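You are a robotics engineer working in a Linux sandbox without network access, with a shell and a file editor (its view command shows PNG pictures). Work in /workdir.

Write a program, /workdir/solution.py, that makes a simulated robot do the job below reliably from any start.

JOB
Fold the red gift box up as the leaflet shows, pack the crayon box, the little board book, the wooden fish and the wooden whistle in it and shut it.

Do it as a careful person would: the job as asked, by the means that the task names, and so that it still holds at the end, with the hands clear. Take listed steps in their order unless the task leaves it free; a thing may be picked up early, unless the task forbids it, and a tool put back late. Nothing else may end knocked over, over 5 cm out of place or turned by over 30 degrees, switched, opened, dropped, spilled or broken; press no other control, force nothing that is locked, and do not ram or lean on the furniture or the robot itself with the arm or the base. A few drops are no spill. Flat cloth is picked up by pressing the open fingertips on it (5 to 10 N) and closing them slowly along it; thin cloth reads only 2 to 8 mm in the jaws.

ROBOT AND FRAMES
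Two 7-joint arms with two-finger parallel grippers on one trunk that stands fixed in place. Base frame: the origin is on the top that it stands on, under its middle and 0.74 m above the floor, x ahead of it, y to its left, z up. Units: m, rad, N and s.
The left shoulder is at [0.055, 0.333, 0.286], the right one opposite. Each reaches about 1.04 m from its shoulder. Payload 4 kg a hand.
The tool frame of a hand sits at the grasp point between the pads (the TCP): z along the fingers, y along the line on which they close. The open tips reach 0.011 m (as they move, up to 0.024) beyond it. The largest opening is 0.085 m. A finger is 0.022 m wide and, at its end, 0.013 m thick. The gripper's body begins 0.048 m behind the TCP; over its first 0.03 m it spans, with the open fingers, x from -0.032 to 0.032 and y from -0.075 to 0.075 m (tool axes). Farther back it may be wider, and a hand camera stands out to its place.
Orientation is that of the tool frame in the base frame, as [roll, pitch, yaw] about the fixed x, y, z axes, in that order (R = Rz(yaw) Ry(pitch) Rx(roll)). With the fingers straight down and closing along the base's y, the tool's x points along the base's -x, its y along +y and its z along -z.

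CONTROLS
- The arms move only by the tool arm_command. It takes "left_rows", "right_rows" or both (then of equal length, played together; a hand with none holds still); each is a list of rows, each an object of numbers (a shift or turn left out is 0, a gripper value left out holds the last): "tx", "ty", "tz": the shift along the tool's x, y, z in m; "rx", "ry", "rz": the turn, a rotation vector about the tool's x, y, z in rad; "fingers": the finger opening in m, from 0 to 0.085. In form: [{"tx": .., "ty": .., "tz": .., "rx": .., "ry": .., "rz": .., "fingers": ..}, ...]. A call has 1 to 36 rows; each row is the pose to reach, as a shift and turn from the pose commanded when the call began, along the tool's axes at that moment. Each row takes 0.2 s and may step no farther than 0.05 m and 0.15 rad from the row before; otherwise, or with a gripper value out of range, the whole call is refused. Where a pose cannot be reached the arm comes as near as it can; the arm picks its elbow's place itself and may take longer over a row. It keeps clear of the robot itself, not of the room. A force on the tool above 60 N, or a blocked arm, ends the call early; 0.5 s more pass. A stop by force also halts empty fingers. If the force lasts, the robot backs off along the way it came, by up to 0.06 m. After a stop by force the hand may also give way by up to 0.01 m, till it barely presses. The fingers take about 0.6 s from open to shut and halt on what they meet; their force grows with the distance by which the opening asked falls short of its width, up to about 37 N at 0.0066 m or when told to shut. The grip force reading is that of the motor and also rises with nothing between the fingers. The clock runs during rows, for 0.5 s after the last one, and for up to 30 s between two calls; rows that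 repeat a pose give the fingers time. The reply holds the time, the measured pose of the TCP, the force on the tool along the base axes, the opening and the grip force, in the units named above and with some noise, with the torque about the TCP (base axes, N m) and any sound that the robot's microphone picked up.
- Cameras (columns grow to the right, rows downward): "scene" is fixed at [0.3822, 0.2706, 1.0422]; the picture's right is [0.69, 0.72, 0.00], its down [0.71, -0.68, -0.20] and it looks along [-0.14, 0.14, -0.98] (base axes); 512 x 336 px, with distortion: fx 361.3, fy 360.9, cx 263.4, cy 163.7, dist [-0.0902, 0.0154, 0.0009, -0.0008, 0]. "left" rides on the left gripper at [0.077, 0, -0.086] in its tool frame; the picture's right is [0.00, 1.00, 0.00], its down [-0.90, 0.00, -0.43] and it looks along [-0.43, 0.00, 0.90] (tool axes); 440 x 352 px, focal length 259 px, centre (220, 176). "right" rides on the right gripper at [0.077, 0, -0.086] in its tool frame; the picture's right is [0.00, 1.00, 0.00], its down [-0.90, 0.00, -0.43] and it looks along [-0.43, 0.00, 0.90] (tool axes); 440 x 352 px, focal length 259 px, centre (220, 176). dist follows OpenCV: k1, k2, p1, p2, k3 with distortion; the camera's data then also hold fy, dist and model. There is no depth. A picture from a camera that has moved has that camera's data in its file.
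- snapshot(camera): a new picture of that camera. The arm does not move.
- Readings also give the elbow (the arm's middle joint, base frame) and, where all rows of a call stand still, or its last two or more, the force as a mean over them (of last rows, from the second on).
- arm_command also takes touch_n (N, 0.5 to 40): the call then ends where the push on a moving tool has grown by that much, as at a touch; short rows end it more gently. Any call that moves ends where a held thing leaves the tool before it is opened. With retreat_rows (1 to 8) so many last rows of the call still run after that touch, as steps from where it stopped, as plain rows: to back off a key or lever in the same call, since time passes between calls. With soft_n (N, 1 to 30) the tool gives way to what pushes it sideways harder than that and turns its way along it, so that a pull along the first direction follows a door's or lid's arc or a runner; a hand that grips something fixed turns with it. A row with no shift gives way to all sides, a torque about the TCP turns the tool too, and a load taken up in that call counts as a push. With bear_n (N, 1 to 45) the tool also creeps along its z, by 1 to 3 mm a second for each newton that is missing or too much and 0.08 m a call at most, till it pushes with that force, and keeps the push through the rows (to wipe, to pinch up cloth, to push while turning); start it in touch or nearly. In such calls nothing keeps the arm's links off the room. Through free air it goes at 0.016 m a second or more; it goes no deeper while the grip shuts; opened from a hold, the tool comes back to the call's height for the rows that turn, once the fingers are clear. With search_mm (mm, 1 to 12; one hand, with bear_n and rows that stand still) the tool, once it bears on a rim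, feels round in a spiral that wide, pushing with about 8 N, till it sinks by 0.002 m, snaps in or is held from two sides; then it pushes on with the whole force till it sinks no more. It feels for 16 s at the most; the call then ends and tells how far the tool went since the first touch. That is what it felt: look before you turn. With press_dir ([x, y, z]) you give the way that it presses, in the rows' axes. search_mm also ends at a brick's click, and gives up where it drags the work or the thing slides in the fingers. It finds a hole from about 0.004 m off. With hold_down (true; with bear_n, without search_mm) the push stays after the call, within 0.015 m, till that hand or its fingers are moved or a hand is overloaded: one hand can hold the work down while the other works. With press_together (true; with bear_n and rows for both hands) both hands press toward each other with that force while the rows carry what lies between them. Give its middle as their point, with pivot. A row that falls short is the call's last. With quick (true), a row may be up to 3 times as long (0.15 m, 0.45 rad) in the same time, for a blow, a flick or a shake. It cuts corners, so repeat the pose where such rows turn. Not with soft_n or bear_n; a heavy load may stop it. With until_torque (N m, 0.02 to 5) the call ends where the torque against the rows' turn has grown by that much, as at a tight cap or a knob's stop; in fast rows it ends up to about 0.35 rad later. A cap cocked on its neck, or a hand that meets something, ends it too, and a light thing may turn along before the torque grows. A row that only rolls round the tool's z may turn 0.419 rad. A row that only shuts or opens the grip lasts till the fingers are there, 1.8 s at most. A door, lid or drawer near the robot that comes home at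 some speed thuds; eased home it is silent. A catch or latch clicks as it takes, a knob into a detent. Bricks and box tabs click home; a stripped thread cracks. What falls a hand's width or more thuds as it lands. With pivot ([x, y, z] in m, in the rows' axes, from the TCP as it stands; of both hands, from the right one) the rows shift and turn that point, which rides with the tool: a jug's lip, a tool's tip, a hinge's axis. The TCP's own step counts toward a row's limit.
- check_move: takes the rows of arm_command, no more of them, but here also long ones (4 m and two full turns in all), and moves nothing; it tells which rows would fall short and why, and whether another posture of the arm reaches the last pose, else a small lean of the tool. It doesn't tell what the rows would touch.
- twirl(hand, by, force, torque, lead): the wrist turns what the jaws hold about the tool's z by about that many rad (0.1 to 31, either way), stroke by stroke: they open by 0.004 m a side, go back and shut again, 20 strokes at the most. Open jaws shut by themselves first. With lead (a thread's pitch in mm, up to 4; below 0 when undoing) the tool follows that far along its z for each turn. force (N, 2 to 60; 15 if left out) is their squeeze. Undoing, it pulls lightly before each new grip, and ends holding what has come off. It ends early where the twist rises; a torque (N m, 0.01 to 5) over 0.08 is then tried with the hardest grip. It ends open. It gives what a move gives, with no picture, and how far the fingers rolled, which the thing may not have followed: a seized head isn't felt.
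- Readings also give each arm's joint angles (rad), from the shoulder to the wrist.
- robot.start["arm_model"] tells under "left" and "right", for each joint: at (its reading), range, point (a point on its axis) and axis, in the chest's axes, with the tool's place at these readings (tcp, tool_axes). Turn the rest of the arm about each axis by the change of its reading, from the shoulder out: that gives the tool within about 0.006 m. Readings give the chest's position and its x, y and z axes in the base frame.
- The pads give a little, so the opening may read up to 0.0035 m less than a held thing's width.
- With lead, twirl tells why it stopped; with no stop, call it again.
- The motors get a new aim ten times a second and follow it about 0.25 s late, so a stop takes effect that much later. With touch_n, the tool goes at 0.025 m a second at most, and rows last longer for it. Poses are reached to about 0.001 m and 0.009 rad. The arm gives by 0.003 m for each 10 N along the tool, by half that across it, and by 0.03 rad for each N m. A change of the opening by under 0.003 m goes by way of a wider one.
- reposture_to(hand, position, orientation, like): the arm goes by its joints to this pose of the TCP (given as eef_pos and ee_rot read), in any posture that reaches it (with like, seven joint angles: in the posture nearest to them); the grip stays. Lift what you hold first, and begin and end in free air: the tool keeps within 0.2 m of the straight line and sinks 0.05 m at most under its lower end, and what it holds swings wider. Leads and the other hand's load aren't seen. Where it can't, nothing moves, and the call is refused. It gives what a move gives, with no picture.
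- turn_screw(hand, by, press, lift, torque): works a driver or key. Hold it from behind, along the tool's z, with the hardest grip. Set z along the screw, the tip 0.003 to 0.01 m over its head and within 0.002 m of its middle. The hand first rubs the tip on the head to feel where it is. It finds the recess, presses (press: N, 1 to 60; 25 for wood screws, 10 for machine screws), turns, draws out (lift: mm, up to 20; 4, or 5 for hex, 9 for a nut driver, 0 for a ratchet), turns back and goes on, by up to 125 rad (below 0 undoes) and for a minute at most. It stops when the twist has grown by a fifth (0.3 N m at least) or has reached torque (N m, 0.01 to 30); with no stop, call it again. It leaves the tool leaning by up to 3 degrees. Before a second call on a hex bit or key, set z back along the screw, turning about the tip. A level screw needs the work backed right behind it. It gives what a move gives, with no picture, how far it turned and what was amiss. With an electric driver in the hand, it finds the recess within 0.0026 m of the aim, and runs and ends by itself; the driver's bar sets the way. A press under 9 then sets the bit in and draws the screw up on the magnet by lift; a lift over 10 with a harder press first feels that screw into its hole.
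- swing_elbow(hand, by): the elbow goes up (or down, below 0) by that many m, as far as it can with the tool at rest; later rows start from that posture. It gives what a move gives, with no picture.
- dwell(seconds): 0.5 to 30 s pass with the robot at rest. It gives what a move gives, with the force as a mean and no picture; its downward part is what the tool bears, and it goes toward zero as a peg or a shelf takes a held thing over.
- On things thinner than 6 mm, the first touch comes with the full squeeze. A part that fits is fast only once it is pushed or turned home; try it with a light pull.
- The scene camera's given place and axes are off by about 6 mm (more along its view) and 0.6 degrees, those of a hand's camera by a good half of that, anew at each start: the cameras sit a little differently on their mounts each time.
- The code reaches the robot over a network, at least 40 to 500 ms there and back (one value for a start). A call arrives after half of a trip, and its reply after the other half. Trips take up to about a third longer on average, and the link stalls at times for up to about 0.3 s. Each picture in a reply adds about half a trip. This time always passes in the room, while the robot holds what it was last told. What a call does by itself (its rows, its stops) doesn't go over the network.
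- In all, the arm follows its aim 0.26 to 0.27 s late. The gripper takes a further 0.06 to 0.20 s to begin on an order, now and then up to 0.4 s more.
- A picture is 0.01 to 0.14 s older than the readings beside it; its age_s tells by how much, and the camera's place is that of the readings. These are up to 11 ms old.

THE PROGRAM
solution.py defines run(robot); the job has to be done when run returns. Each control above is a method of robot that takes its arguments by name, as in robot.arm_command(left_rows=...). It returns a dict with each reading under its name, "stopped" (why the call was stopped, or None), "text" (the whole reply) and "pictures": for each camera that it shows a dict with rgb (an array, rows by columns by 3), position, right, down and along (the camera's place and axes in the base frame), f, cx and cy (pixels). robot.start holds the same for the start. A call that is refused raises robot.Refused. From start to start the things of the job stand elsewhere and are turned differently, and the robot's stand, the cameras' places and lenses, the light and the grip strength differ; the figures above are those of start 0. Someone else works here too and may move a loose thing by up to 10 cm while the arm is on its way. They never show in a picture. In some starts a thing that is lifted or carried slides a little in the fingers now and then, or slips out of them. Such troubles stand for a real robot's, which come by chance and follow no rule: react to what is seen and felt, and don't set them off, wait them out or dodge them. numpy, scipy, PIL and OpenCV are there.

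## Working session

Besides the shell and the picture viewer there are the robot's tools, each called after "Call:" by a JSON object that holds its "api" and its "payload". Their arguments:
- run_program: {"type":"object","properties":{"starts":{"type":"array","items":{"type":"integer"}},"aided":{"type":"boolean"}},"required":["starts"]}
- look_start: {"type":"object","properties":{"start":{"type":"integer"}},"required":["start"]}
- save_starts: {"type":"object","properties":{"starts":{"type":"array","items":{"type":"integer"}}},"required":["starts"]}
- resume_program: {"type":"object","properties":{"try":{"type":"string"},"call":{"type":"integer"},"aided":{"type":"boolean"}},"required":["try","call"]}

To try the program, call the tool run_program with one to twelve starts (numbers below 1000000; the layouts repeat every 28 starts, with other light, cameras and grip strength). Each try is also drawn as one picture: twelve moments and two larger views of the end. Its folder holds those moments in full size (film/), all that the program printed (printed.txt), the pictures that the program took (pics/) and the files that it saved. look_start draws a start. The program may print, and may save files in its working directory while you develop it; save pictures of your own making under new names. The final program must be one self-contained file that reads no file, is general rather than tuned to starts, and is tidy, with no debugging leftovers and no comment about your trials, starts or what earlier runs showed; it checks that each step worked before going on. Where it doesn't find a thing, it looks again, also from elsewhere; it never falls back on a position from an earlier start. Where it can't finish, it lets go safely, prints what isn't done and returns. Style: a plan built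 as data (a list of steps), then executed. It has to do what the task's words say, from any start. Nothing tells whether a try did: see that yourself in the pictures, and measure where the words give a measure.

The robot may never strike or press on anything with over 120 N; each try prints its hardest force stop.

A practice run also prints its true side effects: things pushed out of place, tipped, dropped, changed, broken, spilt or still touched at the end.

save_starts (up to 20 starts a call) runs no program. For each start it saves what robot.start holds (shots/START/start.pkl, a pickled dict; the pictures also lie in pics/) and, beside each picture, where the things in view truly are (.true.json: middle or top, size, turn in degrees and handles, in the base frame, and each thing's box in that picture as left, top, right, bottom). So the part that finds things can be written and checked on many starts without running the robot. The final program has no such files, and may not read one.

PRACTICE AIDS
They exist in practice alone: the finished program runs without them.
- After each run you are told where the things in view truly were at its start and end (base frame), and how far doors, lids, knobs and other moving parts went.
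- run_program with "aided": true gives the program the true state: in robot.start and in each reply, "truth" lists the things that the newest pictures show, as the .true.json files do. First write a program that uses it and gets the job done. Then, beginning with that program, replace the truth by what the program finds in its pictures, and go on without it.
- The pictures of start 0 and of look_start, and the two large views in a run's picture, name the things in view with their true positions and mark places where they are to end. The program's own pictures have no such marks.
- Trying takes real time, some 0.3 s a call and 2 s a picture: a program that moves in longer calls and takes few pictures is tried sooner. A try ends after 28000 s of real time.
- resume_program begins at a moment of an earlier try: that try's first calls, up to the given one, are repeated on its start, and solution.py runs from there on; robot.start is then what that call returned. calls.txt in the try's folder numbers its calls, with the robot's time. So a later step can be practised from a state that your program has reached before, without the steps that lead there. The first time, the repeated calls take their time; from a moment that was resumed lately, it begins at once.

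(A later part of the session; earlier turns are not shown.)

```bash
cd /workdir && cat parts/9a_job.py
```

```text
# ------------------------------------------------------------------------------------------------ the job
BOX_VIEWS = [view(0.04, lean, 0.39) for lean in (20, 8)]
TABLE_VIEWS = [view(0, lean, 0.43) for lean in (-12, 5)]
WELL_FITTED, TOY_SEEN, TOY_CLEAR = 0.75, 0.35, 0.48
BROKEN = 20  # a crease that rests at more than this needs no twist


def partly(before, after, part):
    """The angles of some creases part of the way from what they were."""
    return {name: before.get(name, 0) * (1 - part) + angle * part for name, angle in after.items()}


class Eyes:
    """What is known of the table and the things on it, and the looking that keeps it up to date."""

    def __init__(self, body):
        self.body = body
        self.room = Room(np.array([0.01 * X] + [arm.shoulder * (1, 1, 0) for arm in body.arm.values()]))
        self.planner = Planner(body.arm, self.room)
        self.lens = {hand: np.zeros(len(LENS_DOUBT)) for hand in HANDS}
        self.cast = {hand: table_tint(body.last["pictures"][hand]["rgb"]) for hand in HANDS}
        self.place, self.angles = None, {}
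        self.toys, self.packed, self.last_seen = {}, {}, Place(0.3, 0, 0)
        self.overview, self.ours = [], []

    def note(self):
        self.room.put(self.place.point(card_points(self.angles)), [toy_points(*toy) for toy in self.toys.items()])

    def rest(self, hand, avoid):
        """Take a hand up and away from some balls of the other arm, if there is a way."""
        for _, pose in self.planner.rests(hand, self.body.aim[hand], avoid):
            with suppress(Blocked):
                return self.body.travel(hand, pose, self.room)

    def make_room(self, hand, way):
        """Take the other hand out of the way of these poses, as far as it can go."""
        idle, arm = other(hand), self.body.arm[hand]
        balls = arm.along(*arrays(way + [self.body.aim[hand]]))[1]
        if gap(balls[:-1], self.body.balls(idle)).min() < 0.05:
            self.rest(idle, balls)

    def photograph(self, hand):
        posts = [post + z * Z for post in self.room.posts for z in np.arange(0.02, 0.4, 0.04)]
        fingers = np.concatenate([finger_ends(self.body.pose(hand), back) for back in (0.004, 0.014, 0.024)])
        balls = np.r_[posts, fingers, self.body.balls(other(hand)), self.body.balls(hand)[OUTER:]]
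        radii = np.r_[np.full(len(posts), 0.046), np.full(len(fingers), 0.007), RADII, RADII[OUTER:]]
        return Picture(self.body.picture(hand), self.lens[hand], self.cast[hand], balls, radii)

    def photograph_at(self, target, poses, hands=HANDS, dislike=np.zeros_like):
        for hand, pose in self.planner.viewpoints(target, poses, hands, dislike):
            with suppress(Blocked):
                self.make_room(hand, [shifted(pose, ahead * pose.R @ SIGHT) for ahead in (0, 0.1, 0.2)])
                self.body.travel(hand, opened(pose, self.body.aim[hand].opening), self.room)
                return self.photograph(hand)
        raise Blocked("no hand can look there")

    def look_round(self):
        """Lift the hands where they are and turn their cameras all round."""
        for hand in HANDS:
            p, R, _ = self.body.aim[hand]
            self.body.move(hand, [Pose(vec(p[0], p[1], max(p[2], 0.34)), R, OPEN)])
            self.body.raise_elbow(hand)
        for hand in HANDS:
            start = self.body.aim[hand]
            roll = np.degrees(self.body.arm[hand].chart(start)[2])
            for goal in np.linspace(130, -130, 5) * (1 if roll > 0 else -1):
                with suppress(Blocked):
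                    self.body.move(hand, [start._replace(R=turn(Z, goal - roll) @ start.R)])
                self.overview.append(self.photograph(hand))

    def sweep(self, near):
        """Pictures of one part of the table after another, the nearest to a point first."""
        spots = grid((-0.1, -0.9), (0.6, 0.91), 0.3).reshape(-1, 3)
        for spot in [near] + sorted(spots[self.room.inside(spots) > -0.05], key=lambda spot: norm(spot - near)):
            with suppress(Blocked):
                yield self.photograph_at(spot, TABLE_VIEWS)

    def spot_card(self, pictures):
        """Seek the card about the largest patch of red that the pictures agree on."""
        red, views = share(pictures, self.room.points, [picture.card for picture in pictures])
        patches, _ = ndimage.label((red > 0.5) & (self.room.inside(self.room.points) > -0.15))
        sizes = np.bincount(patches.ravel(), minlength=2)[1:]
        if sizes.max() < 100:
            return None
        middle = self.room.points[patches == 1 + sizes.argmax()].mean(0)
        place, _, quality = fit_card(pictures, search_card(pictures, middle, 0.12, self.angles), self.angles, {})
        return place if quality > 0.4 else None

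    def seek_card(self, near):
        pictures = []
        for picture in self.sweep(near):
            pictures.append(picture)
            place = self.spot_card(pictures)
            if place:
                return place
        raise Failed("the box was not found")

    def in_box(self, points):
        return (np.abs(self.place.local(points)[..., :2]) < (0.09, 0.055)).all(-1)

    def spot_toy(self, pictures, name, near, radius, least=TOY_CLEAR):
        """Seek a toy on the table within some distance of a point: roughly at first, then closely."""
        masks = [picture.gay for picture in pictures], [picture.coloured(TOYS[name].hues) for picture in pictures]
        card = cKDTree(self.place.point(card_points(self.angles, rims=False)))
        for cell, turn_step in ((0.004, 15), (0.001, 3)):
            points = grid(near - radius - 0.05, near + radius + 0.05, cell)
            handicap = (self.room.inside(points) < 0.012) + 0.2 * norm(points - near) + (norm(points - near) > radius)
            handicap += self.in_box(points) | (card.query(points, distance_upper_bound=0.02)[0] < 0.014)
            place, score = search_toy(pictures, *masks, name, points, handicap, turn_step)
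            near, radius = place.p, 0.012
        return place if score > least else None

    def map_others(self):
        self.ours += [toy_points(*toy) for toy in self.toys.items()]
        self.room.find_others(self.overview, np.concatenate(self.ours))
        self.note()

    def survey(self):
        """Find the table, the card, the toys and what else is there, and learn how the cameras sit."""
        self.look_round()
        self.room.outline_table(self.overview)
        self.place = self.spot_card(self.overview) or self.seek_card(0.3 * X)
        self.place = fit_card(self.overview, self.place, {}, {}, list(self.lens.values()))[0]
        self.ours = [self.place.point(card_points({}))]
        toys = {name: self.spot_toy(self.overview, name, self.place.p, 0.75, TOY_SEEN) for name in TOYS}
        self.toys = {name: place for name, place in toys.items() if place}
        self.map_others()
        near = []
        for hand in HANDS * 2:
            sides = [np.degrees(np.arctan2(*-picture.axes[1::-1, 1])) for picture in near[-2:-1]]
            with suppress(Blocked):
                near.append(self.photograph_at(self.place.p, BOX_VIEWS + TABLE_VIEWS, [hand], lambda a: sum(cos(a - side) for side in sides)))
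        self.overview += near
        self.place, _, quality = fit_card(self.overview, self.place, {}, {}, list(self.lens.values()))
        if quality < WELL_FITTED:
            raise Failed("the card does not look as expected")
        self.map_others()

    def explore(self):
        """Look at those parts of the table near the box that no picture has shown."""
        spots = self.room.unseen[norm(self.room.unseen - self.place.p) < 0.6]
        while len(spots):
            spot = spots[np.argmin(norm(spots - self.place.p))]
            spots = spots[norm(spots - spot) > 0.2]
            with suppress(Blocked):
                self.overview.append(self.photograph_at(spot, TABLE_VIEWS))
        self.ours.append(self.place.point(card_points(self.angles)))
        self.map_others()

    def box_pictures(self, side):
        """Two pictures of the box, from a side (an angle in its frame) and from the opposite one, if the arms allow."""
        yaw = self.place.numbers[2] + side
        first = self.photograph_at(self.place.p, BOX_VIEWS, HANDS, lambda a: 0.6 * sin(a - yaw) ** 2)
        side = np.degrees(np.arctan2(*(first.position - self.place.p)[1::-1]))
        return [first, self.photograph_at(self.place.p, BOX_VIEWS, HANDS, lambda a: 0.3 * sin(a - yaw) ** 2 + 1.5 * (1 + cos(a - side)))]

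    def look(self, guesses=({},), side=0):
        """Find the box anew. Gives the angles measured under that guess at its creases which suits the pictures best."""
        for attempt in range(3):
            pictures, fits = self.box_pictures(side), []
            for guess in guesses:
                angles = {**self.angles, **guess}
                doubts = {name: 15 if name in guess else 5 if name in angles else 1 for name in CREASES}
                fit = fit_card(pictures, self.place, angles, doubts)
                if max([fit[2]] + [found[3] for found in fits]) < WELL_FITTED:
                    refit = fit_card(pictures, search_card(pictures, self.place.p, 0.14, angles), angles, doubts)
                    fit = max(fit, refit, key=lambda found: found[2])
                fits.append((mismatch(pictures, *fit[:2]), *fit))
            _, place, angles, quality = min(fits, key=lambda found: found[0])
            rivals = [{**angles, **{name: found[2][name] for name in guess}} for found, guess in zip(fits, guesses)]
            angles = min(rivals, key=lambda rival: mismatch(pictures, place, rival) + 150 * (rival is not rivals[0]))
            moved, self.place = norm(place.p - self.place.p), place if quality > 0.4 else self.seek_card(self.place.p)
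            self.note()
            if quality > WELL_FITTED and moved < 0.06:
                return angles
        raise Failed("the box does not look as expected")

    def check_box(self, hand):
        """A picture from where a hand is has to agree with the box's place."""
        place, _, quality = fit_card([self.photograph(hand)], self.place, self.angles, dict.fromkeys(self.angles, 5), (), 0.002)
        if quality < 0.5 or norm(place.p - self.place.p) > 0.008 or abs(wrap(place.numbers[2] - self.place.numbers[2])) > 2.5:
            raise Failed("the box is not where it was")

    def obstacles(self, name):
        """The points of the box and of the toys on the table but one."""
        return cKDTree(np.concatenate([self.place.point(card_points(self.angles))]
                                      + [toy_points(*toy) for toy in self.toys.items() if toy[0] != name]))

    def forget(self, name):
        self.last_seen = self.toys.pop(name, self.last_seen)
        self.note()

    def find_toy(self, name):
        """Look for a toy where it was last seen, then all over the table."""
        self.forget(name)
        for picture in self.sweep(self.last_seen.p):
            place = self.spot_toy([picture], name, picture.position * (1, 1, 0), 0.4)
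            if place:
                self.toys[name] = place
                return self.map_others()
        raise Failed(f"the {name} was not found")

    def toy_from(self, hand, name):
        """Find a toy anew, from where a hand is if it can be seen from there. Gives whether it could."""
        place = self.spot_toy([self.photograph(hand)], name, self.toys[name].p, 0.03)
        if place is None:
            self.find_toy(name)
            return False
        self.toys[name] = place
        self.note()
        return True

    def spot_packed(self, picture, name, stacked):
        """Seek a toy on top of the other packed ones, or beside them, where glare may pale it. Gives whether it is seen."""
        box, colour = self.place, picture.coloured(TOYS[name].hues)
        points = grid(box.p - 0.13, box.p + 0.13, 0.001, THICK + stacked * TOY_HEIGHT)
        handicap = 1.0 * ~self.in_box(points)
        if stacked:
            mask = colour = morph(morph(colour, cv2.MORPH_OPEN, 2), cv2.MORPH_CLOSE, 5)
        else:
            mask, colour = ~picture.red, colour | (picture.saturation < 0.3)
            taken = cKDTree(np.concatenate([[X], *(toy_points(*toy) for toy in self.packed.items() if toy[0] != name)])[:, :2])
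            handicap += taken.query(box.local(points)[..., :2], distance_upper_bound=0.02)[0] < TOYS[name].width / 2 - 0.003
        place, score = search_toy([picture], [mask], [colour], name, points, handicap, 3)
        if score > TOY_CLEAR:
            self.packed[name] = Place(*box.local(place.p)[:2], place.numbers[2] - box.numbers[2])
        return score > TOY_CLEAR

    def toy_in_box(self, name):
        """Whether a toy is seen in the box. If so, the places of all the packed toys are renewed."""
        self.look()
        yaw = self.place.numbers[2]
        for side in (-90, -20, -160):
            picture = self.photograph_at(self.place.p, TABLE_VIEWS, HANDS, lambda a: 0.3 * (1 - cos(a - yaw - side)))
            if self.spot_packed(picture, name, False) or self.spot_packed(picture, name, True):
                for packed in self.packed.keys() - {name}:
                    self.spot_packed(picture, packed, False)
                return True
        return False


class Job:
    """The steps of the job. Each looks whether it has worked, and raises Failed if not."""

    def __init__(self, robot):
        self.body = Body(robot)
        self.eyes = Eyes(self.body)
        self.room, self.planner = self.eyes.room, self.eyes.planner
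        self.holder, self.unfolded, self.jammed = None, {}, False
        self.shunned, self.balked = [], []

    def survey(self, step, again):
        self.eyes.survey()

    def approach(self, hand, way, carrying=False):
        self.eyes.make_room(hand, way)
        self.body.travel(hand, way[0], self.room, carrying)

    def nip(self, hand):
        if not 0.001 < self.body.grip(hand, 0.0) < 0.007:
            raise Failed("the card is not between the fingers")

    def lower(self, hand, pose):
        if self.body.feel(hand, pose):
            raise Failed("the fingers met something on their way down")

    def take_hold(self, hand, hold):
        above, pose = self.eyes.place.way(hold.way)
        self.holder = hand
        self.body.travel(hand, above, self.room)
        if hold.verb == "stop":
            return self.body.move(hand, [pose], 0.01)
        self.eyes.check_box(hand)
        if hold.verb == "press":
            return self.body.press(hand, pose, hold.amount)
        self.body.move(hand, [drawn_back(pose, 0.05)])
        self.lower(hand, pose)
        self.nip(hand)
        if hold.amount:
            self.body.move(hand, [opened(raised(pose, -hold.amount), 0.0)])

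    def leave_hold(self, hand, hold):
        above, pose = self.eyes.place.way(hold.way)
        if hold.verb == "pinch":
            self.body.move(hand, [opened(pose, 0.0)])
            self.body.grip(hand, pose.opening)
        self.body.move(hand, [above])

    def slide(self, hand, hold, places):
        """Take the box by its front wall and slide it through some places."""
        way = [place.pose(opened(raised(hold.way[1], 0.0003), 0.0)) for place in places]
        self.eyes.make_room(hand, self.eyes.place.way(hold.way) + way)
        self.take_hold(hand, hold)
        try:
            self.body.move(hand, way, 0.02, carrying=True)
        finally:
            self.eyes.place = places[int(np.argmin([self.body.miss(hand, pose) for pose in way]))]
            self.eyes.note()
        self.leave_hold(hand, hold)

    def drag(self, hand, hold, places):
        """Press on the flat card and draw it toward some places. It follows by two thirds of the fingers' travel."""
        by = 1.5 * (places[:4][-1].p - self.eyes.place.p)
        way = [shifted(pose, -by / 6) for pose in self.eyes.place.way(hold.way)]
        self.approach(hand, way + [shifted(way[1], by)])
        self.body.drag(hand, way[1], by, 10)
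        self.eyes.place = places[:4][-1]

    def clear_way(self, states, rate):
        """Plan as if no toys lay on the table, and set aside those that the box would meet. Gives the step's cost then."""
        eyes = self.eyes
        self.room.put(eyes.place.point(card_points(eyes.angles)), [])
        cost, legs = self.planner.destination(eyes.place, eyes.angles, states, rate)
        eyes.note()
        if legs is None:
            eyes.explore()
            raise Failed("no place for the box suits the arms")
        places = [eyes.place] + [place for leg in legs for place in leg[2]]
        track = cKDTree(np.concatenate([place.point(card_points(eyes.angles)) for place in places]))
        in_the_way = [name for name, toy in eyes.toys.items() if track.query(toy_points(name, toy))[0].min() < 0.04]
        while in_the_way:
            name = min(in_the_way, key=self.awkwardness)
            in_the_way.remove(name)
            try:
                self.carry(name, lambda takings: self.planner.setting_aside(name, eyes.toys[name], takings, eyes.obstacles(name), track), self.put_on_table)
            finally:
                self.let_go()
                eyes.find_toy(name)
        return cost

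    def bring_box(self, states, rate):
        """Bring the box to where a step suits the arms. Gives the way of doing the step there."""
        hoped = 0.0
        for attempt in range(10):
            here = self.eyes.place.numbers[None]
            cost, choices = rate(here)
            if cost[0] + self.planner.lying(here, states)[0] < hoped + 0.2:
                return choices[0]
            hoped, legs = self.planner.destination(self.eyes.place, self.eyes.angles, states, rate)
            if legs == []:
                return choices[0]
            if legs is None:
                hoped = self.clear_way(states, rate)
            elif legs[0][1].verb == "press":
                self.drag(*legs[0])
            else:
                for leg in legs:
                    self.slide(*leg)
            self.eyes.look()
        raise Failed("the box could not be brought to a place that suits the arms")

    def dip(self, hand, way):
        """Reach down past the table's edge and go on along a way."""
        touch = self.body.feel(hand, way[0])
        if touch:
            self.room.widen(finger_ends(touch).mean(0))
            raise Failed("the fingers met something at the table's edge")
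        self.body.move(hand, way[1:], 0.01)

    def make(self, move, folding):
        """One move of a stroke."""
        body, hand, place = self.body, folding.worker, self.eyes.place
        way = place.way(move.way)
        if move.verb == "go":
            body.move(hand, way, move.amount)
        if move.verb == "stay":
            body.wait(move.amount)
        if move.verb == "nip":
            self.nip(hand)
        if move.verb == "lower":
            self.lower(hand, way[0])
        if move.verb == "dip":
            self.dip(hand, way)
        if move.verb == "prise":
            beyond = body.push(hand, *way[:2], move.amount)
            body.move(hand, [shifted(pose, beyond) for pose in way[2:]], 0.02)
        if move.verb == "seat":
            self.jammed = norm(body.force(hand)) > move.amount
        if move.verb == "click":
            for pose in way:
                if not body.clicked:
                    body.move(hand, [pose], move.amount)
        if move.verb == "hold":
            self.take_hold(other(hand), folding.hold)

    def perform(self, folding, resting):
        worker, holder, place = folding.worker, other(folding.worker), self.eyes.place
        held_late = includes(folding.strokes[0], HOLD)
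        if not held_late:
            self.eyes.make_room(holder, place.way(folding.hold.way))
            self.take_hold(holder, folding.hold)
        for stroke in folding.strokes:
            way = place.way(poses_of(stroke))
            if held_late:
                self.eyes.make_room(worker, way)
            self.body.travel(worker, way[0], self.room)
            for move in stroke:
                self.make(move, folding)
        self.eyes.angles.update(resting)
        self.eyes.note()
        self.eyes.make_room(holder, place.way(folding.hold.way))
        self.leave_hold(holder, folding.hold)

    def folded_right(self, step, before, after):
        """Look whether the creases of a fold rest where they should."""
        guesses = [partly(before, after, part) for part in (1, 0.5, 0)]
        guesses += [{**after, name: before.get(name, 0)} for name in step.furthest if len(step.furthest) > 1]
        angles = self.eyes.look(guesses, step.seen_from)
        done = all(abs(angles[name] - angle) < step.tolerance for name, angle in step.resting.items())
        self.eyes.angles.update(after if done else {name: angles[name] for name in after})
        self.eyes.note()
        return done and not self.jammed and (self.body.clicked or not step.clicks)

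    def fold(self, step, again):
        def rate(places):
            costs, choices = self.planner.folding(places, step.methods)
            return costs + sum(2.0 * alike(places, place) for place in self.shunned), choices

        if not again:
            self.unfolded, self.shunned, self.body.clicked = dict(self.eyes.angles), [], False
        before, after = self.unfolded, {**step.resting, **step.besides}
        if again and self.folded_right(step, before, after):
            return
        states = [{**before, **partly(before, step.furthest, part)} for part in (0, 0.1, 0.3, 0.6, 1)]
        folding = self.bring_box(states, rate)
        if all(self.eyes.angles.get(name, 0) > BROKEN for name in step.furthest):
            folding = folding._replace(strokes=[stroke for stroke in folding.strokes if not includes(stroke, NIP)])
        try:
            self.perform(folding, after)
        except Failed:
            self.shunned.append(self.eyes.place.numbers)
            raise
        if not self.folded_right(step, before, after):
            raise Failed("the card did not " + ("lock" if step.clicks else "stay folded"))

    def takings(self, name, grudge=2.0):
        """The costs of taking up a toy, with a grudge against a hand for each time that it found no way with it."""
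        costs = self.planner.taking(self.eyes.toys[name].numbers[None], name, self.eyes.obstacles(name))
        return {(hand, grasp): cost + grudge * self.balked.count((hand, name)) for (hand, grasp), cost in costs.items()}

    def awkwardness(self, name):
        return min(cost[0] for cost in self.takings(name, 0).values())

    def free_toy(self, name):
        """While a toy lies where no hand takes it up well, draw it away by its top, as long as it follows."""
        for attempt in range(8):
            toy, awkward = self.eyes.toys[name], self.awkwardness(name)
            if awkward < 0.5:
                break
            cost, hand, way, by = self.planner.drawing(toy, name, self.eyes.obstacles(name))
            if awkward < min(NEVER, cost / 2) or cost > NEVER / 2:
                break
            self.approach(hand, way + [shifted(way[1], by)])
            self.body.drag(hand, way[1], by, 5)
            self.eyes.toys[name] = Place(*toy.numbers + by / 2)
            self.eyes.find_toy(name)
            if awkward < NEVER and norm(self.eyes.toys[name].p - toy.p) < norm(by) / 4:
                break
        if self.awkwardness(name) > NEVER:
            raise Failed(f"the {name} lies out of the hands' reach")

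    def aim_at_toy(self, name, choose):
        """Bring a hand over a toy, till its picture agrees with the aim. choose gives the best way of carrying it, and its cost."""
        hand = None
        for attempt in range(5):
            cost, choice = choose(self.takings(name))
            if cost > NEVER:
                break
            way = self.eyes.toys[name].way(grasp_way(choice.grasp))
            if hand == choice.hand and self.body.miss(hand, way[0]) < 0.025:
                return choice
            self.approach(choice.hand, way)
            hand = choice.hand if self.eyes.toy_from(choice.hand, name) else None
        raise Failed(f"the {name} is not where it can be taken up")

    def holds(self, hand, name):
        return -0.008 < self.body.opening(hand) - TOYS[name].width < 0.005

    def put_down(self, hand, name, way, early=1.0):
        """Feel down a way with a toy and let go, unless the toy meets something too early. Gives whether it was let go."""
        above, pose = (opened(pose, 0.0) for pose in way)
        self.body.move(hand, [above], carrying=True)
        if not self.holds(hand, name):
            raise Failed(f"the {name} slipped out of the fingers")
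        touch = self.body.feel(hand, pose)
        if touch and touch.p[2] > pose.p[2] + early and self.holds(hand, name):
            self.body.move(hand, [above], carrying=True)
            return False
        self.body.grip(hand, TOYS[name].width + 0.006)
        self.body.move(hand, [opened(above, TOYS[name].width + 0.006)], 0.015)
        return True

    def put_on_table(self, hand, name, way):
        self.approach(hand, [opened(pose, 0.0) for pose in way], carrying=True)
        self.put_down(hand, name, [way[0], raised(way[1], -0.002)])

    def put_in_box(self, hand, name, way):
        box = self.eyes.place
        self.approach(hand, box.way([opened(pose, 0.0) for pose in way]), carrying=True)
        self.eyes.check_box(hand)
        for shift in slot_shifts(name, self.eyes.packed):
            if self.put_down(hand, name, box.way([shifted(way[0], shift * (1, 1, 0) + 0.01 * Z), shifted(way[1], shift)]), 0.0035):
                return
        raise Failed(f"the {name} met something on its way into the box")

    def carry(self, name, choose, put):
        """Take a toy up and put it somewhere. If that fails while it is still held, put it back."""
        hand, grasp, way = self.aim_at_toy(name, choose)
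        above, pose = self.eyes.toys[name].way(grasp_way(grasp))
        self.body.move(hand, [above, drawn_back(pose, 0.03)])
        self.lower(hand, pose)
        self.body.grip(hand, 0.0)
        if not self.holds(hand, name):
            raise Failed(f"the {name} is not between the fingers")
        self.eyes.forget(name)
        try:
            self.body.move(hand, [opened(above, 0.0)], 0.02, carrying=True)
            put(hand, name, way)
        except Failed as trouble:
            if isinstance(trouble, Blocked):
                self.balked.append((hand, name))
            if self.holds(hand, name):
                self.put_on_table(hand, name, [above, pose])
            raise
        finally:
            self.eyes.last_seen = Place(*self.body.pose(hand).p[:2], 0)

    def pack(self, step, again):
        def choose(takings):
            costs, choices = self.planner.packing(self.eyes.place.numbers[None], takings)
            return costs[0], choices[0]

        name = step.toy
        lost_at_box = again and name not in self.eyes.toys and norm(self.eyes.last_seen.p - self.eyes.place.p) < 0.22
        if lost_at_box and self.eyes.toy_in_box(name):
            return
        self.eyes.find_toy(name)
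        self.free_toy(name)
        takings = self.takings(name)
        self.bring_box([self.eyes.angles], lambda places: self.planner.packing(places, takings))
        self.carry(name, choose, self.put_in_box)
        if not self.eyes.toy_in_box(name):
            raise Failed(f"the {name} is not seen in the box")

    def draw_packed(self, name, by):
        """Press on a packed toy and draw it along by a shift in the box's frame. It lags a little behind the fingers."""
        eyes = self.eyes
        hand, way = self.bring_box([eyes.angles], lambda places: self.planner.reaching(places, on_packed(name, eyes.packed[name])))
        way = eyes.place.way(way)
        self.approach(hand, way)
        eyes.check_box(hand)
        self.body.drag(hand, way[1], 1.3 * eyes.place.R @ by, 4)
        eyes.packed[name] = Place(*eyes.packed[name].numbers + by)
        if not eyes.toy_in_box(name):
            raise Failed(f"the {name} is not seen in the box")

    def tidy(self, step, again):
        """Draw each packed toy clear of the flaps, anew while it is still seen in their way, as long as there is hope."""
        for name in list(TOYS) * 3:
            by = straying(name, self.eyes.packed[name])
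            if by.any():
                self.draw_packed(name, by)

    def withdraw(self, hand):
        """Open the fingers a little and draw them back out of the work. Gives whether that could be done."""
        pose = self.body.pose(hand)
        try:
            if pose.p[2] < 0.24:
                self.body.grip(hand, min(pose.opening + 0.02, OPEN))
                self.body.move(hand, [drawn_back(self.body.aim[hand], 0.1)], 0.015)
        except Failed as trouble:
            print(f"Letting go: {trouble}")
            return False
        return True

    def let_go(self):
        """Withdraw both hands, the holding one last unless it is in the other's way."""
        for hand in [hand for hand in sorted(HANDS, key=lambda hand: hand == self.holder) if not self.withdraw(hand)]:
            self.withdraw(hand)

    def stand_back(self):
        """Take the hands up and away from each other, for a fresh start."""
        for hand in HANDS:
            try:
                self.eyes.rest(hand, self.body.balls(other(hand)))
            except Failed as trouble:
                print(f"Standing back: {trouble}")
```

```bash
cd /workdir && sed -n 170,235p runs/084_start156/log.txt | cut -c1-420
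```

```text
[431]       fit q=0.99 mis=9006 
[431]   look [  0.353   0.023 122.005] err(u,v,yaw) -0.9 -0.1 0.0 |  | T  
[434]   toy_in_box wooden whistle [ 0.0466 -0.0291  0.9955] score 0.71 true [ 0.0453 -0.0295  0.012 ] (10s)
[434] END 10 True cpu 14 pics 80 t 1380
[434] STEP 11 draw the toys out of the way of the lid's flaps
[434]   bring_box [  0.3525   0.0233 122.0045] right cost 0.00 lying 0.00 
[437]   check_box q=0.98 d=[-1.7 -0.6] -0.5 err(u,v,yaw) -0.9 -0.1 0.0 
[447]       fit q=1.00 mis=9925 
[447]   look [  0.358   0.015 121.083] err(u,v,yaw) -1.0 0.4 0.1 |  | T  
[450]   toy_in_box wooden whistle [ 0.0461 -0.0301  1.9171] score 0.66 true [ 0.0458 -0.0287  0.012 ] (10s)
[450]   draw_packed wooden whistle by [-12.3079   0.       0.    ] ->  box [-52.2902   8.1692] T [-50.0726   7.9206] ; book [ 4.3306 20.7424] T [ 3.7856 19.8914] ; fish [55.4242 14.4621] T [53.6926 21.4034] ; stle [ 46.0706 -30.1082] T [ 45.772  -28.6692] (11s)
[450]   bring_box [  0.3582   0.0149 121.0829] right cost 0.00 lying 0.00 
[453]   check_box q=1.00 d=[-1.6 -0.6] -0.6 err(u,v,yaw) -1.0 0.4 0.1 
[466]       fit q=0.99 mis=9789 
[466]   look [  0.362   0.007 119.982] err(u,v,yaw) -0.8 0.3 -0.0 |  | T  
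[469]   toy_in_box wooden whistle [ 0.0466 -0.0292  0.0179] score 0.68 true [ 0.0453 -0.0296  0.012 ] (11s)
[469]   draw_packed wooden whistle by [-11.8822   0.       0.    ] ->  box [-53.3037   7.6628] T [-50.5692   8.4115] ; book [ 4.431  21.6879] T [ 3.4378 19.9545] ; fish [54.6364 14.6581] T [53.6769 20.9711] ; stle [ 46.6405 -29.2175] T [ 45.2654 -29.5981] (12s)
[469]   bring_box [  0.3622   0.0072 119.9821] left cost 0.00 lying 0.00 
[472]   check_box q=0.95 d=[-1.3  0.5] 0.1 err(u,v,yaw) -0.8 0.3 -0.0 
[482]       fit q=0.99 mis=9821 
[482]   look [  0.362   0.007 120.008] err(u,v,yaw) -0.6 -0.1 0.0 |  | T  
[485]   toy_in_box crayon box [ -0.0506   0.0084 -87.0077] score 0.72 true [-0.047   0.0086  0.012 ] (10s)
[485]   draw_packed crayon box by [4.7657 0.     0.    ] ->  box [-50.5681   8.4184] T [-46.9711   8.6436] ; book [ 4.8066 20.3199] T [ 4.3038 19.4545] ; fish [54.643  14.6337] T [53.6769 20.9711] ; stle [ 46.6275 -29.2383] T [ 45.2654 -29.5981] (10s)
[485]   bring_box [  0.3624   0.0065 120.0077] right cost 0.00 lying 0.00 
[489]   check_box q=1.00 d=[-1.5 -0.8] -0.6 err(u,v,yaw) -0.6 -0.1 0.0 
[499]       fit q=0.99 mis=9796 
[499]   look [  0.364   0.003 119.425] err(u,v,yaw) -0.6 0.1 0.4 |  | T  
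[502]   toy_in_box wooden whistle [ 0.0464 -0.0296  0.5751] score 0.71 true [ 0.0458 -0.0288  0.012 ] (7s)
[502]   draw_packed wooden whistle by [-12.1288   0.       0.    ] ->  box [-52.0134   7.5239] T [-47.1148   7.8225] ; book [ 3.2374 19.988 ] T [ 3.9637 19.5266] ; fish [55.3623 14.6974] T [53.6926 20.5453] ; stle [ 46.4312 -29.6336] T [ 45.775  -28.8036] (8s)
[502] END 11 True cpu 42 pics 96 t 1593
[502] STEP 12 fold the lid's right wing
[502]   destination 0.08 right 6 -> [ 0.3892  0.1034 69.4249] (9s)
[505]   check_box q=0.99 d=[0.4 3.2] -0.0 err(u,v,yaw) -0.6 0.1 0.4 
[508]   nip right 0.0030 
[518]       fit q=0.99 mis=6902 
[518]   look [ 0.391  0.104 69.404] err(u,v,yaw) 0.2 -1.1 0.4 |  | T  
[518]   bring_box [ 0.3911  0.1038 69.4036] left cost 0.03 lying 0.06 (11s)
[521]   check_box q=0.96 d=[0.7 2.3] 1.4 err(u,v,yaw) 0.2 -1.1 0.4 
[524]   nip right 0.0029 
[528]   nip left 0.0027 
[535]   wait 8 rlw=158 
[544]       fit q=0.99 mis=6356 
[544]       fit q=0.99 mis=6384 rw=89
[544]       fit q=0.97 mis=7376 rw=8
[544]   look [ 0.392  0.103 69.253] err(u,v,yaw) 0.7 -1.2 0.3 |  | T rlw=94 
[544] END 12 True cpu 15 pics 102 t 1709
[544] STEP 13 fold the lid's left wing
[544]   destination 0.14 left 8 -> [ 0.3674  0.2782 99.2529] (17s)
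[548]   check_box q=0.99 d=[-0.4  3.9] 0.6 err(u,v,yaw) 0.7 -1.2 0.3 
[551]   nip left 0.0029 
[560]       fit q=0.99 mis=6378 
[560]   look [ 0.368  0.278 99.214] err(u,v,yaw) -0.1 -0.9 0.2 |  | T  
[560]   bring_box [ 0.3679  0.278  99.2144] right cost 0.13 lying 0.00 (19s)
[562]   check_box q=0.96 d=[0.1 1.7] -1.3 err(u,v,yaw) -0.1 -0.9 0.2 
[565]   nip left 0.0029 
[569]   nip right 0.0026 
[577]   wait 8 llw=162 
[587]       fit q=1.00 mis=5794 
[587]       fit q=0.95 mis=6207 
[587]       fit q=0.99 mis=6457 lw=26
[587]   look [ 0.369  0.278 99.304] err(u,v,yaw) -0.4 -0.3 0.3 |  | T llw=93 
[587] END 13 True cpu 23 pics 108 t 1855
[587] STEP 14 fold the tuck flap
[587]   destination 0.01 left 11 -> [   0.3444    0.1277 -160.6957] (22s)
[592]   check_box q=0.99 d=[0.2 2.7] 0.4 err(u,v,yaw) -0.4 -0.3 0.3 
[595]   nip left 0.0030 
```

```bash
cd /workdir && cat parts/7_strokes.py
```

```text
# ------------------------------------------------------------------------------------------------ strokes
# A stroke is a list of moves of the working hand, in the box's frame. Creases spring back, so each is bent well past
# its place and held there. A way of doing a fold offers several holds for the other hand and several variants of
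# each stroke; which of them suit the arms depends on where the box lies.
Move = namedtuple("Move", "verb way amount")
Method = namedtuple("Method", "holds strokes")
NIP = Move("nip", [], None)
HOLD = Move("hold", [], None)
LID_HINGE, LID_LENGTH = vec(0, 0.062, 0.0605), 0.114


def go(way, step=0.045):
    return Move("go", way, step)


def stay(seconds):
    return Move("stay", [], seconds)


def poses_of(stroke):
    return [pose for move in stroke for pose in move.way]


def includes(stroke, move):
    return any(own is move for own in stroke)


def blend(x, xs, *tables):
    return [np.interp(x, xs, table) for table in tables]


def pinch_hold(u, camera, lean=0, down=0.0, height=0.034):
    """The front wall in the jaws. Unless told otherwise, the fingertips stay above the packed toys."""
    pose = opened(tips(vec(u, -0.059, height), tool(camera * X, np.sign(u) * X, lean)), 0.034)
    return Move("pinch", [drawn_back(pose, 0.11), pose], down)


def pinch_holds(side, spots, **more):
    return [pinch_hold(-side * u, camera, lean, **more) for camera in SIDES for u, lean in spots]


def press_hold(point, camera_side, toward, lean, newtons):
    """The open fingertips pressed on flat card."""
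    pose = tips(point + (THICK + 0.011 * sin(lean)) * Z, tool(camera_side, toward, lean), 0.06)
    return Move("press", [raised(pose, 0.12), pose], newtons)


def beside(crease, out, camera, far, high, lean=0.0):
    """The shut fingertips' inner edge so far out from a crease and so high."""
    return tips(crease + far * out + high * Z, tool(camera * out, out, lean), edge=-camera)


def behind(hinge, out, fold, radius, angle, R, half_width=0.00625):
    """The shut fingertips on the back of a panel that has turned by an angle from one direction toward another."""
    push = fold * cos(angle) - out * sin(angle)
    standoff = 0.0015 + abs(0.011 * R[:, 0] @ push) + abs(half_width * R[:, 1] @ push)
    return tips(hinge + radius * (out * cos(angle) + fold * sin(angle)) - standoff * push, R)


def liftings(crease, out, camera, length, preload):
    """Two ways to raise a flat flap to 60 degrees: from underneath where it overhangs the table, or by pressing on its edge."""
    def at(far, high, lean=30):
        return beside(crease, out, camera, far, high, lean)

    under, pressed, clear = length - 0.012, length - preload, length + 0.012
    arc = [at((pressed - a * 4e-5) * cos(a), pressed * sin(a), np.interp(a, [0, 40, 70], [0, 8, 30])) for a in range(5, 61, 5)]
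    return [[go([at(clear, 0.11), at(clear, 0.02)]), Move("dip", [at(clear, -0.026), at(under, -0.024)], None),
             go([at(under * cos(a), under * sin(a)) for a in range(0, 61, 10)], 0.02)],
            [go([at(clear, 0.09, 0), at(clear, 0.03, 0)]), Move("lower", [at(clear, 0.0015, 0)], None),
             Move("prise", [at(clear, -0.0005, 0), at(pressed, -0.0005, 0), *arc], 6.5)]]


def bent_over(crease, out, radius, angle, lean, camera=1):
    return beside(crease, out, camera, radius * cos(angle) + 0.0015 * sin(angle), radius * sin(angle) + 0.0015 * (1 - cos(angle)), lean)


def front_wall(u):
    """Lift the edge by pressing on it till it stays off the table, do so again from lower down, and push the wall far over."""
    crease = vec(u, -0.059, 0)

    def stroke(camera, lean):
        def way(*spots):
            return [beside(crease, -Y, camera, *spot) for spot in spots]

        def lift(*angles):
            return way((0.068, -0.001), *[(0.0475 * cos(a), 0.061 * sin(a) - 0.001) for a in angles])

        over = [bent_over(crease, -Y, 0.047, a, np.interp(a, [90, 150], [8, lean]), camera) for a in range(90, 151, 10)]
        return [go(way((0.068, 0.09), (0.068, 0.03))), Move("lower", way((0.068, 0.0015)), None),
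                go(lift(0, 5, 10, 20, 27) + way((0.064, 0.026), (0.068, 0.015)), 0.004),
                go(lift(0, 5, 10, 20, 35) + way((0.03, 0.038), (0.015, 0.043), (0.0015, 0.047, 8)), 0.004),
                go(over[1:]), stay(25), go(over[::-1] + way((0.02, 0.05), (0.02, 0.11)))]

    holds = [press_hold(vec(u, 0.035 + 0.035 * abs(cos(a)), 0), camera * heading(a), heading(a), lean, 38)
             for a in range(0, 181, 30) for camera in SIDES for lean in (0, 15, 30)]
    return Method(holds, [[stroke(1, 20), stroke(1, 32), stroke(-1, 32)]])


def back_wall(side):
    """Lift the lid by the edge of its tuck flap, slide down its back and push the wall far over."""
    crease, middle = vec(side * 0.05, 0.059, 0), vec(0, 0.059, 0)
    lift = [beside(crease, Y, 1, 0.2 * cos(a), 0.2 * sin(a), np.interp(a, [70, 120], [32, 10])) for a in range(70, 121, 10)]
    over = [bent_over(middle, Y, r, a, 10) for r, a in ((0.1, 116), (0.048, 116), (0.048, 126), (0.048, 140), (0.048, 154))]
    away = [beside(middle, Y, 1, far, high, 25) for far, high in ((0.03, 0.05), (0.08, 0.08), (0.1, 0.15))]
    strokes = [[*lifting, go(lift + over), stay(30), go(over[:0:-1] + away)] for lifting in liftings(crease, Y, 1, 0.2263, 0.0035)]
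    holds = [press_hold(vec(side * 0.185, 0, 0), camera * side * X, side * X, lean, 30) for camera, lean in ((1, 15), (-1, 28))]
    return Method(holds, [strokes])


def ears(side):
    """Push the back ear and the front ear of one side round toward each other."""
    def sideways(angle):
        return heading(angle) * vec(side, 1, 1)

    def back(a):
        camera, lean, toward = blend(a, [-25, 0, 30, 60, 90, 120, 155], [-25, -30, -40, -60, -80, -90, -90],
                                     [40, 35, 30, 24, 19, 19, 22], [-25, -35, -55, -80, -90, -90, -90])
        R = tool(sideways(camera), sideways(toward), lean)
        return behind(vec(side * 0.095, 0.059, 0.03), side * X, -Y, np.interp(a, [0, 60], [0.049, 0.04]), a, R)

    def front(a):
        return behind(vec(side * 0.095, -0.059, 0.042), side * X, Y, 0.036, a, tool(-Y), 0.014)

    def stroke(way):
        start, end = shifted(way[0], vec(side * 0.03, 0, 0.01)), shifted(way[7], vec(side * 0.03, 0, 0.02))
        return [go([raised(start, 0.05), start] + way), stay(10), go(way[:6:-1] + [end, raised(end, 0.04)])]

    return Method(pinch_holds(side, [(0.06, 0), (0.06, 10)], height=0.024),
                  [[stroke([back(a) for a in np.linspace(-38, 155, 13)])], [stroke([front(a) for a in np.linspace(-35, 155, 13)])]])


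def side_wall(side, first):
    """Lift the side flap, push its inner wall over the ears, roll it down in the jaws, and slide or press its tabs home.

    Till the first of these walls holds it, the back wall sags under the lid's weight, and is pushed upright beforehand.
    """
    crease, out = vec(side * 0.0982, 0, 0), side * X

    def jaws(*spans):
        return [tips(vec(side * (inner + outer) / 2, -0.015, z), tool(-Y), outer - inner) for inner, outer, z in spans]

    def stroke(camera, lifting):
        way = [beside(crease, out, camera, 0.102 * cos(a), 0.102 * sin(a), 30) for a in (70, 80)]
        way += [behind(vec(side * 0.095, 0, 0.06), out, Z, 0.042, a, tool(camera * out, out, np.interp(a, [90, 150], [22, 0])))
                for a in range(95, 171, 15)]
        return [*lifting, go(way, 0.02),
                go(jaws(*[(0.06, outer, 0.076) for outer in (0.06, 0.077, 0.094, 0.111, 0.128)], (0.06, 0.128, 0.056)), 0.008),
                go(jaws((0.06, 0.114, 0.055), (0.06, 0.1005, 0.054), (0.058, 0.1005, 0.046), (0.06, 0.1005, 0.034), (0.064, 0.1005, 0.022), (0.07, 0.1005, 0.014),
                        (0.077, 0.1, 0.012), (0.084, 0.1, 0.012)), 0.004),
                go(jaws((0.0945, 0.0955, 0.012))), stay(3), go(jaws((0.0915, 0.0985, 0.012))),
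                Move("click", jaws((0.0915, 0.0985, 0.002), (0.087, 0.103, 0.012), (0.0945, 0.0955, 0.016), (0.0945, 0.0955, 0.002)), 0.003),
                go(jaws((0.08, 0.11, 0.012))), go(jaws((0.08, 0.11, 0.085))),
                Move("click", jaws(*[(0.09, 0.09, z) for z in (0.085, 0.066, 0.06, 0.057, 0.054)]), 0.003), go(jaws((0.08, 0.11, 0.1)))]

    def righting(camera):
        way = [tips(vec(side * 0.125, v, z), tool(camera * out, out, 8)) for v, z in ((0.14, 0.24), (0.14, 0.135), (0.1, 0.135), (0.062, 0.135))]
        return [go(way[:3]), go(way[3:], 0.008), stay(1), go([way[2]], 0.004), go([shifted(way[2], 0.06 * out)])]

    rolls = [stroke(camera, lifting) for camera in SIDES for lifting in liftings(crease, out, camera, 0.1231, 0.0045)]
    return Method(pinch_holds(side, [(0.06, 0), (0.06, 10)], down=0.002, height=0.024), [[righting(camera) for camera in SIDES]] * first + [rolls])


def twisting(way, keep):
    """Nip a flap from above, turn it along a way and let go part of the way back."""
    start, end = opened(way[0], 0.04), opened(way[keep], 0.04)
    return [go([drawn_back(start, 0.06), start]), NIP, go(way), go(way[:keep - 1:-1]), go([end]), go([drawn_back(end, 0.05)])]


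def wing(side):
    """Break the wing's crease by a twist, then squeeze the wing flat on the lid with the jaws from the side."""
    def twist(pitch):
        hinge, turns = vec(side * 0.087, 0.06, 0.136), turn(Z, -side * np.linspace(0, 100, 11))
        return [tips(hinge + T @ vec(side * 0.031, 0, 0), T @ tool(side * X, side * X, pitch)) for T in turns]

    def jaws(*spots):
        R = tool(-side * X, side * X, 45)
        return [tips(vec(side * (0.087 + out), 0.062 + front + opening / 2, z), R, opening, 1) for out, front, z, opening in spots]

    inward = jaws((0.07, -0.018, 0.15, 0.045), (0.05, -0.018, 0.112, 0.045), (0.028, -0.024, 0.112, 0.045), (0.012, -0.033, 0.112, 0.045),
                  (-0.006, -0.034, 0.112, 0.045), (-0.018, -0.027, 0.112, 0.033), (-0.024, -0.016, 0.112, 0.019),
                  (-0.024, -0.009, 0.112, 0.0115))
    outward = jaws((-0.02, -0.062, 0.112, 0.075), (0.05, -0.062, 0.16, 0.075))
    squeezes = [[go(flip(inward), 0.008), stay(8), go(flip(outward))] for flip in (list, spun)]
    return Method(pinch_holds(side, [(0.025, 10), (0.025, 20), (0.04, 10)], down=0.0015),
                  [[twisting(twist(15), 7), twisting(spun(twist(30)), 7)], squeezes])


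def on_lid(u, lid, radius):
    """A point on the outer face of the lid when it has swung forward by an angle."""
    return vec(u, np.interp(lid, [0, 30], [0.063, 0.0585]), LID_HINGE[2]) + turn(X, lid) @ vec(0, 0.0015, radius)


def on_tuck(u, lid, tuck, depth):
    return on_lid(u, lid, LID_LENGTH) - turn(X, lid) @ vec(0, 0.0015, 0) + turn(X, lid + tuck) @ vec(0, 0.0015, depth)


def spanning(camera, rear, front, opening):
    """Open jaws with one fingertip at each point."""
    lean = np.degrees(np.arctan2(rear[2] - front[2], rear[1] - front[1]))
    return tips((rear + front) / 2, tool(camera * X, -Y, lean), opening)


def astride(u, camera, lid, tuck, depth, opening):
    """Open jaws over the ridge between the lid and its tuck flap: one fingertip on each."""
    front, foot, up = on_tuck(u, lid, tuck, depth), on_lid(u, lid, 0), turn(X, lid) @ Z
    radius = (front - foot) @ up
    radius -= np.sqrt(max(opening ** 2 - norm(front - foot - radius * up) ** 2, 0))
    return spanning(camera, foot + radius * up, front, opening)


def tuck_flap(side):
    """Break the tuck flap's crease by a twist, then press the flap down with the shut fingertips, following the lid as it gives."""
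    def twist(camera, lean):
        turns = [(turn(X, 2 - 13 * t), turn(X, 2 + 65 * t)) for t in np.linspace(0, 1, 9)]
        return [tips(LID_HINGE + side * 0.035 * X + LID_LENGTH * lid @ Z + 0.018 * tuck @ Z, tuck @ tool(camera * X, X, side * lean))
                for lid, tuck in turns]

    def bend(camera):
        way = [behind(LID_HINGE + side * 0.03 * X + LID_LENGTH * turn(X, lid) @ Z, Z, -Y, 0.035, lid + tuck, tool(camera * X))
               for lid, tuck in ((-12, 25), (-6, 30), (1, 42), (4, 52), (4, 62), (3, 75), (2, 90), (1, 105), (0, 121))]
        return [go([raised(way[0], 0.04)] + way, 0.008), stay(5), go([way[-2], raised(way[-2], 0.02), raised(way[-2], 0.07)], 0.01)]

    return Method(pinch_holds(side, [(0.06, 0), (0.06, 10)], down=0.0015),
                  [[twisting(twist(camera, lean), 5) for camera in SIDES for lean in (0, 25)], [bend(camera) for camera in SIDES]])


def lid():
    """Swing the lid down with its tuck flap kept bent, so that it enters the box, while the other hand backs the box."""
    def stroke(camera):
        take = [tips(on_tuck(0, -6, tuck, 0.034) + 0.018 * Y, tool(camera * X), 0.036) for tuck in (60, 80, 95)]
        take += [astride(0, camera, angle, 112, 0.0345, 0.036) for angle in (-4, 0, 12, 24)]
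        swing = [astride(0, camera, *spot) for spot in ((30, 112, 0.036, 0.042), (42, 113, 0.035, 0.05), (52, 114, 0.034, 0.05),
                                                        (60, 114, 0.033, 0.05), (66, 113, 0.032, 0.05), (72, 110, 0.03, 0.05))]
        shut = [spanning(camera, on_lid(0, angle, 0.064), on_lid(0, angle, 0.064) - opening * turn(X, dip) @ Y, opening)
                for angle, opening, dip in ((73, 0.062, 5), (74, 0.075, 0), (80, 0.075, 0), (85, 0.075, 0), (90, 0.075, 0), (93, 0.075, 0))]
        return [go([raised(take[0], 0.04)] + take, 0.008), HOLD, go(swing, 0.008), go(shut[:1], 0.008), go(shut[1:2], 0.008),
                go(shut[2:], 0.005), stay(10), Move("seat", [], 8), go([raised(shut[-1], 0.01)], 0.005), go([raised(shut[-1])])]

    stop = tips(vec(0, 0.061, 0.045), tool(Y, Y, 40), 0.06, -1)
    return Method([Move("stop", [shifted(stop, vec(0, 0.06, 0.02)), stop], None)], [[stroke(camera) for camera in SIDES]])


Slot = namedtuple("Slot", "u v yaws lean")
SLOTS = {"crayon box": Slot(-0.052, 0.006, [-90], 15), "board book": Slot(0.005, 0.02, [-90], 15),
         "wooden fish": Slot(0.057, 0.022, [-90], 15), "wooden whistle": Slot(0.027, -0.03, [0, 180], 0)}
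TOY_BOUNDS = vec(-0.0755, -0.0425), vec(0.0755, 0.0555)  # within these the toys leave room for the fingers and the flaps
WINGS_AT, TUCK_AT = 0.0795, -0.05  # the u and the v beyond which the flaps come down
Grasp = namedtuple("Grasp", "name turn")


def grasps(name):
    square = np.ptp(TOYS[name].outline[:, 0]) < TOYS[name].width + 0.005
    return [Grasp(name, angle) for angle in range(0, 360, 90 if square else 180)]


def grasp_way(grasp):
    """From above to the grip on a toy, in the toy's frame."""
    width, R = TOYS[grasp.name].width, turn(Z, grasp.turn) @ tool(X, X, SLOTS[grasp.name].lean)
    pose = opened(tips(0.01 * Z, R, width), min(width + 0.024, OPEN))
    return [drawn_back(pose, 0.1), pose]


def slot_ways(grasp):
    """The ways from above the box to where a toy is let go: there the opening fingers just clear the packed toys."""
    slot, outline, ways = SLOTS[grasp.name], TOYS[grasp.name].outline, []
    for yaw in slot.yaws:
        middle = turn(Z, yaw - grasp.turn) @ (outline.min(0) + outline.max(0)) / 2
        pose = Place(slot.u - middle[0], slot.v - middle[1], yaw - grasp.turn).pose(grasp_way(grasp)[1])
        ways.append([raised(pose, 0.094), raised(pose, THICK + 0.008 + 0.011 * sin(slot.lean))])
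    return ways


def slot_shifts(name, packed):
    """Where a toy may go, as shifts from its slot: on the floor if the packed toys leave it room, and on top of them."""
    slot = SLOTS[name]
    middle, half = vec(slot.u, slot.v), np.abs(turn(Z, slot.yaws[0]) @ np.ptp(TOYS[name].outline, axis=0))[:2] / 2
    shifts = grid((-0.012, -0.012), (0.0125, 0.0125), 0.001).reshape(-1, 3)
    spots = middle + shifts[:, :2]
    taken = np.concatenate([[X], *(toy_points(*toy) for toy in packed.items())])[:, :2]
    room = norm(np.maximum(np.abs(taken - spots[:, None]) - half, 0)).min(1)
    room[((spots - half < TOY_BOUNDS[0]) | (spots + half > TOY_BOUNDS[1])).any(1)] = -1
    best = np.argmax(np.minimum(room, 0.005) - 0.15 * norm(shifts))
    on_top = vec(-0.036 - slot.u, np.clip(slot.v, -0.012, 0.016) - slot.v, TOY_HEIGHT - 0.007)
    return [shifts[best]] * int(room[best] > 0.001) + [on_top] * bool(packed)


def straying(name, place):
    """The shift that brings a packed toy within bounds, if it lies where a flap of the lid would come down on it."""
    corners = place.point(TOYS[name].outline)[:, :2]
    low, high = corners.min(0), corners.max(0)
    in_the_way = max(-low[0], high[0]) > WINGS_AT or low[1] < TUCK_AT
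    return in_the_way * vec(*np.maximum(TOY_BOUNDS[0] - low, 0) - np.maximum(high - TOY_BOUNDS[1], 0), 0)


def on_packed(name, place):
    """The ways from above to the shut fingertips on a packed toy, with the hand turned as for packing it."""
    poses = [tips(place.p + (THICK + TOY_HEIGHT) * Z, way[1].R) for way in slot_ways(Grasp(name, 0))]
    return [[raised(pose, 0.094), pose] for pose in poses]


def on_toy(name, toward, camera, lean, outward):
    """From above to the shut fingertips on a toy's top: in its middle, or out toward the side that the wrist leans to."""
    spot = outward * np.maximum(TOYS[name].outline.max(0) - 0.012, 0) * toward
    pose = tips(spot + TOY_HEIGHT * Z, tool(camera * toward, toward, lean), edge=camera)
    return [drawn_back(pose, 0.08), pose]
```

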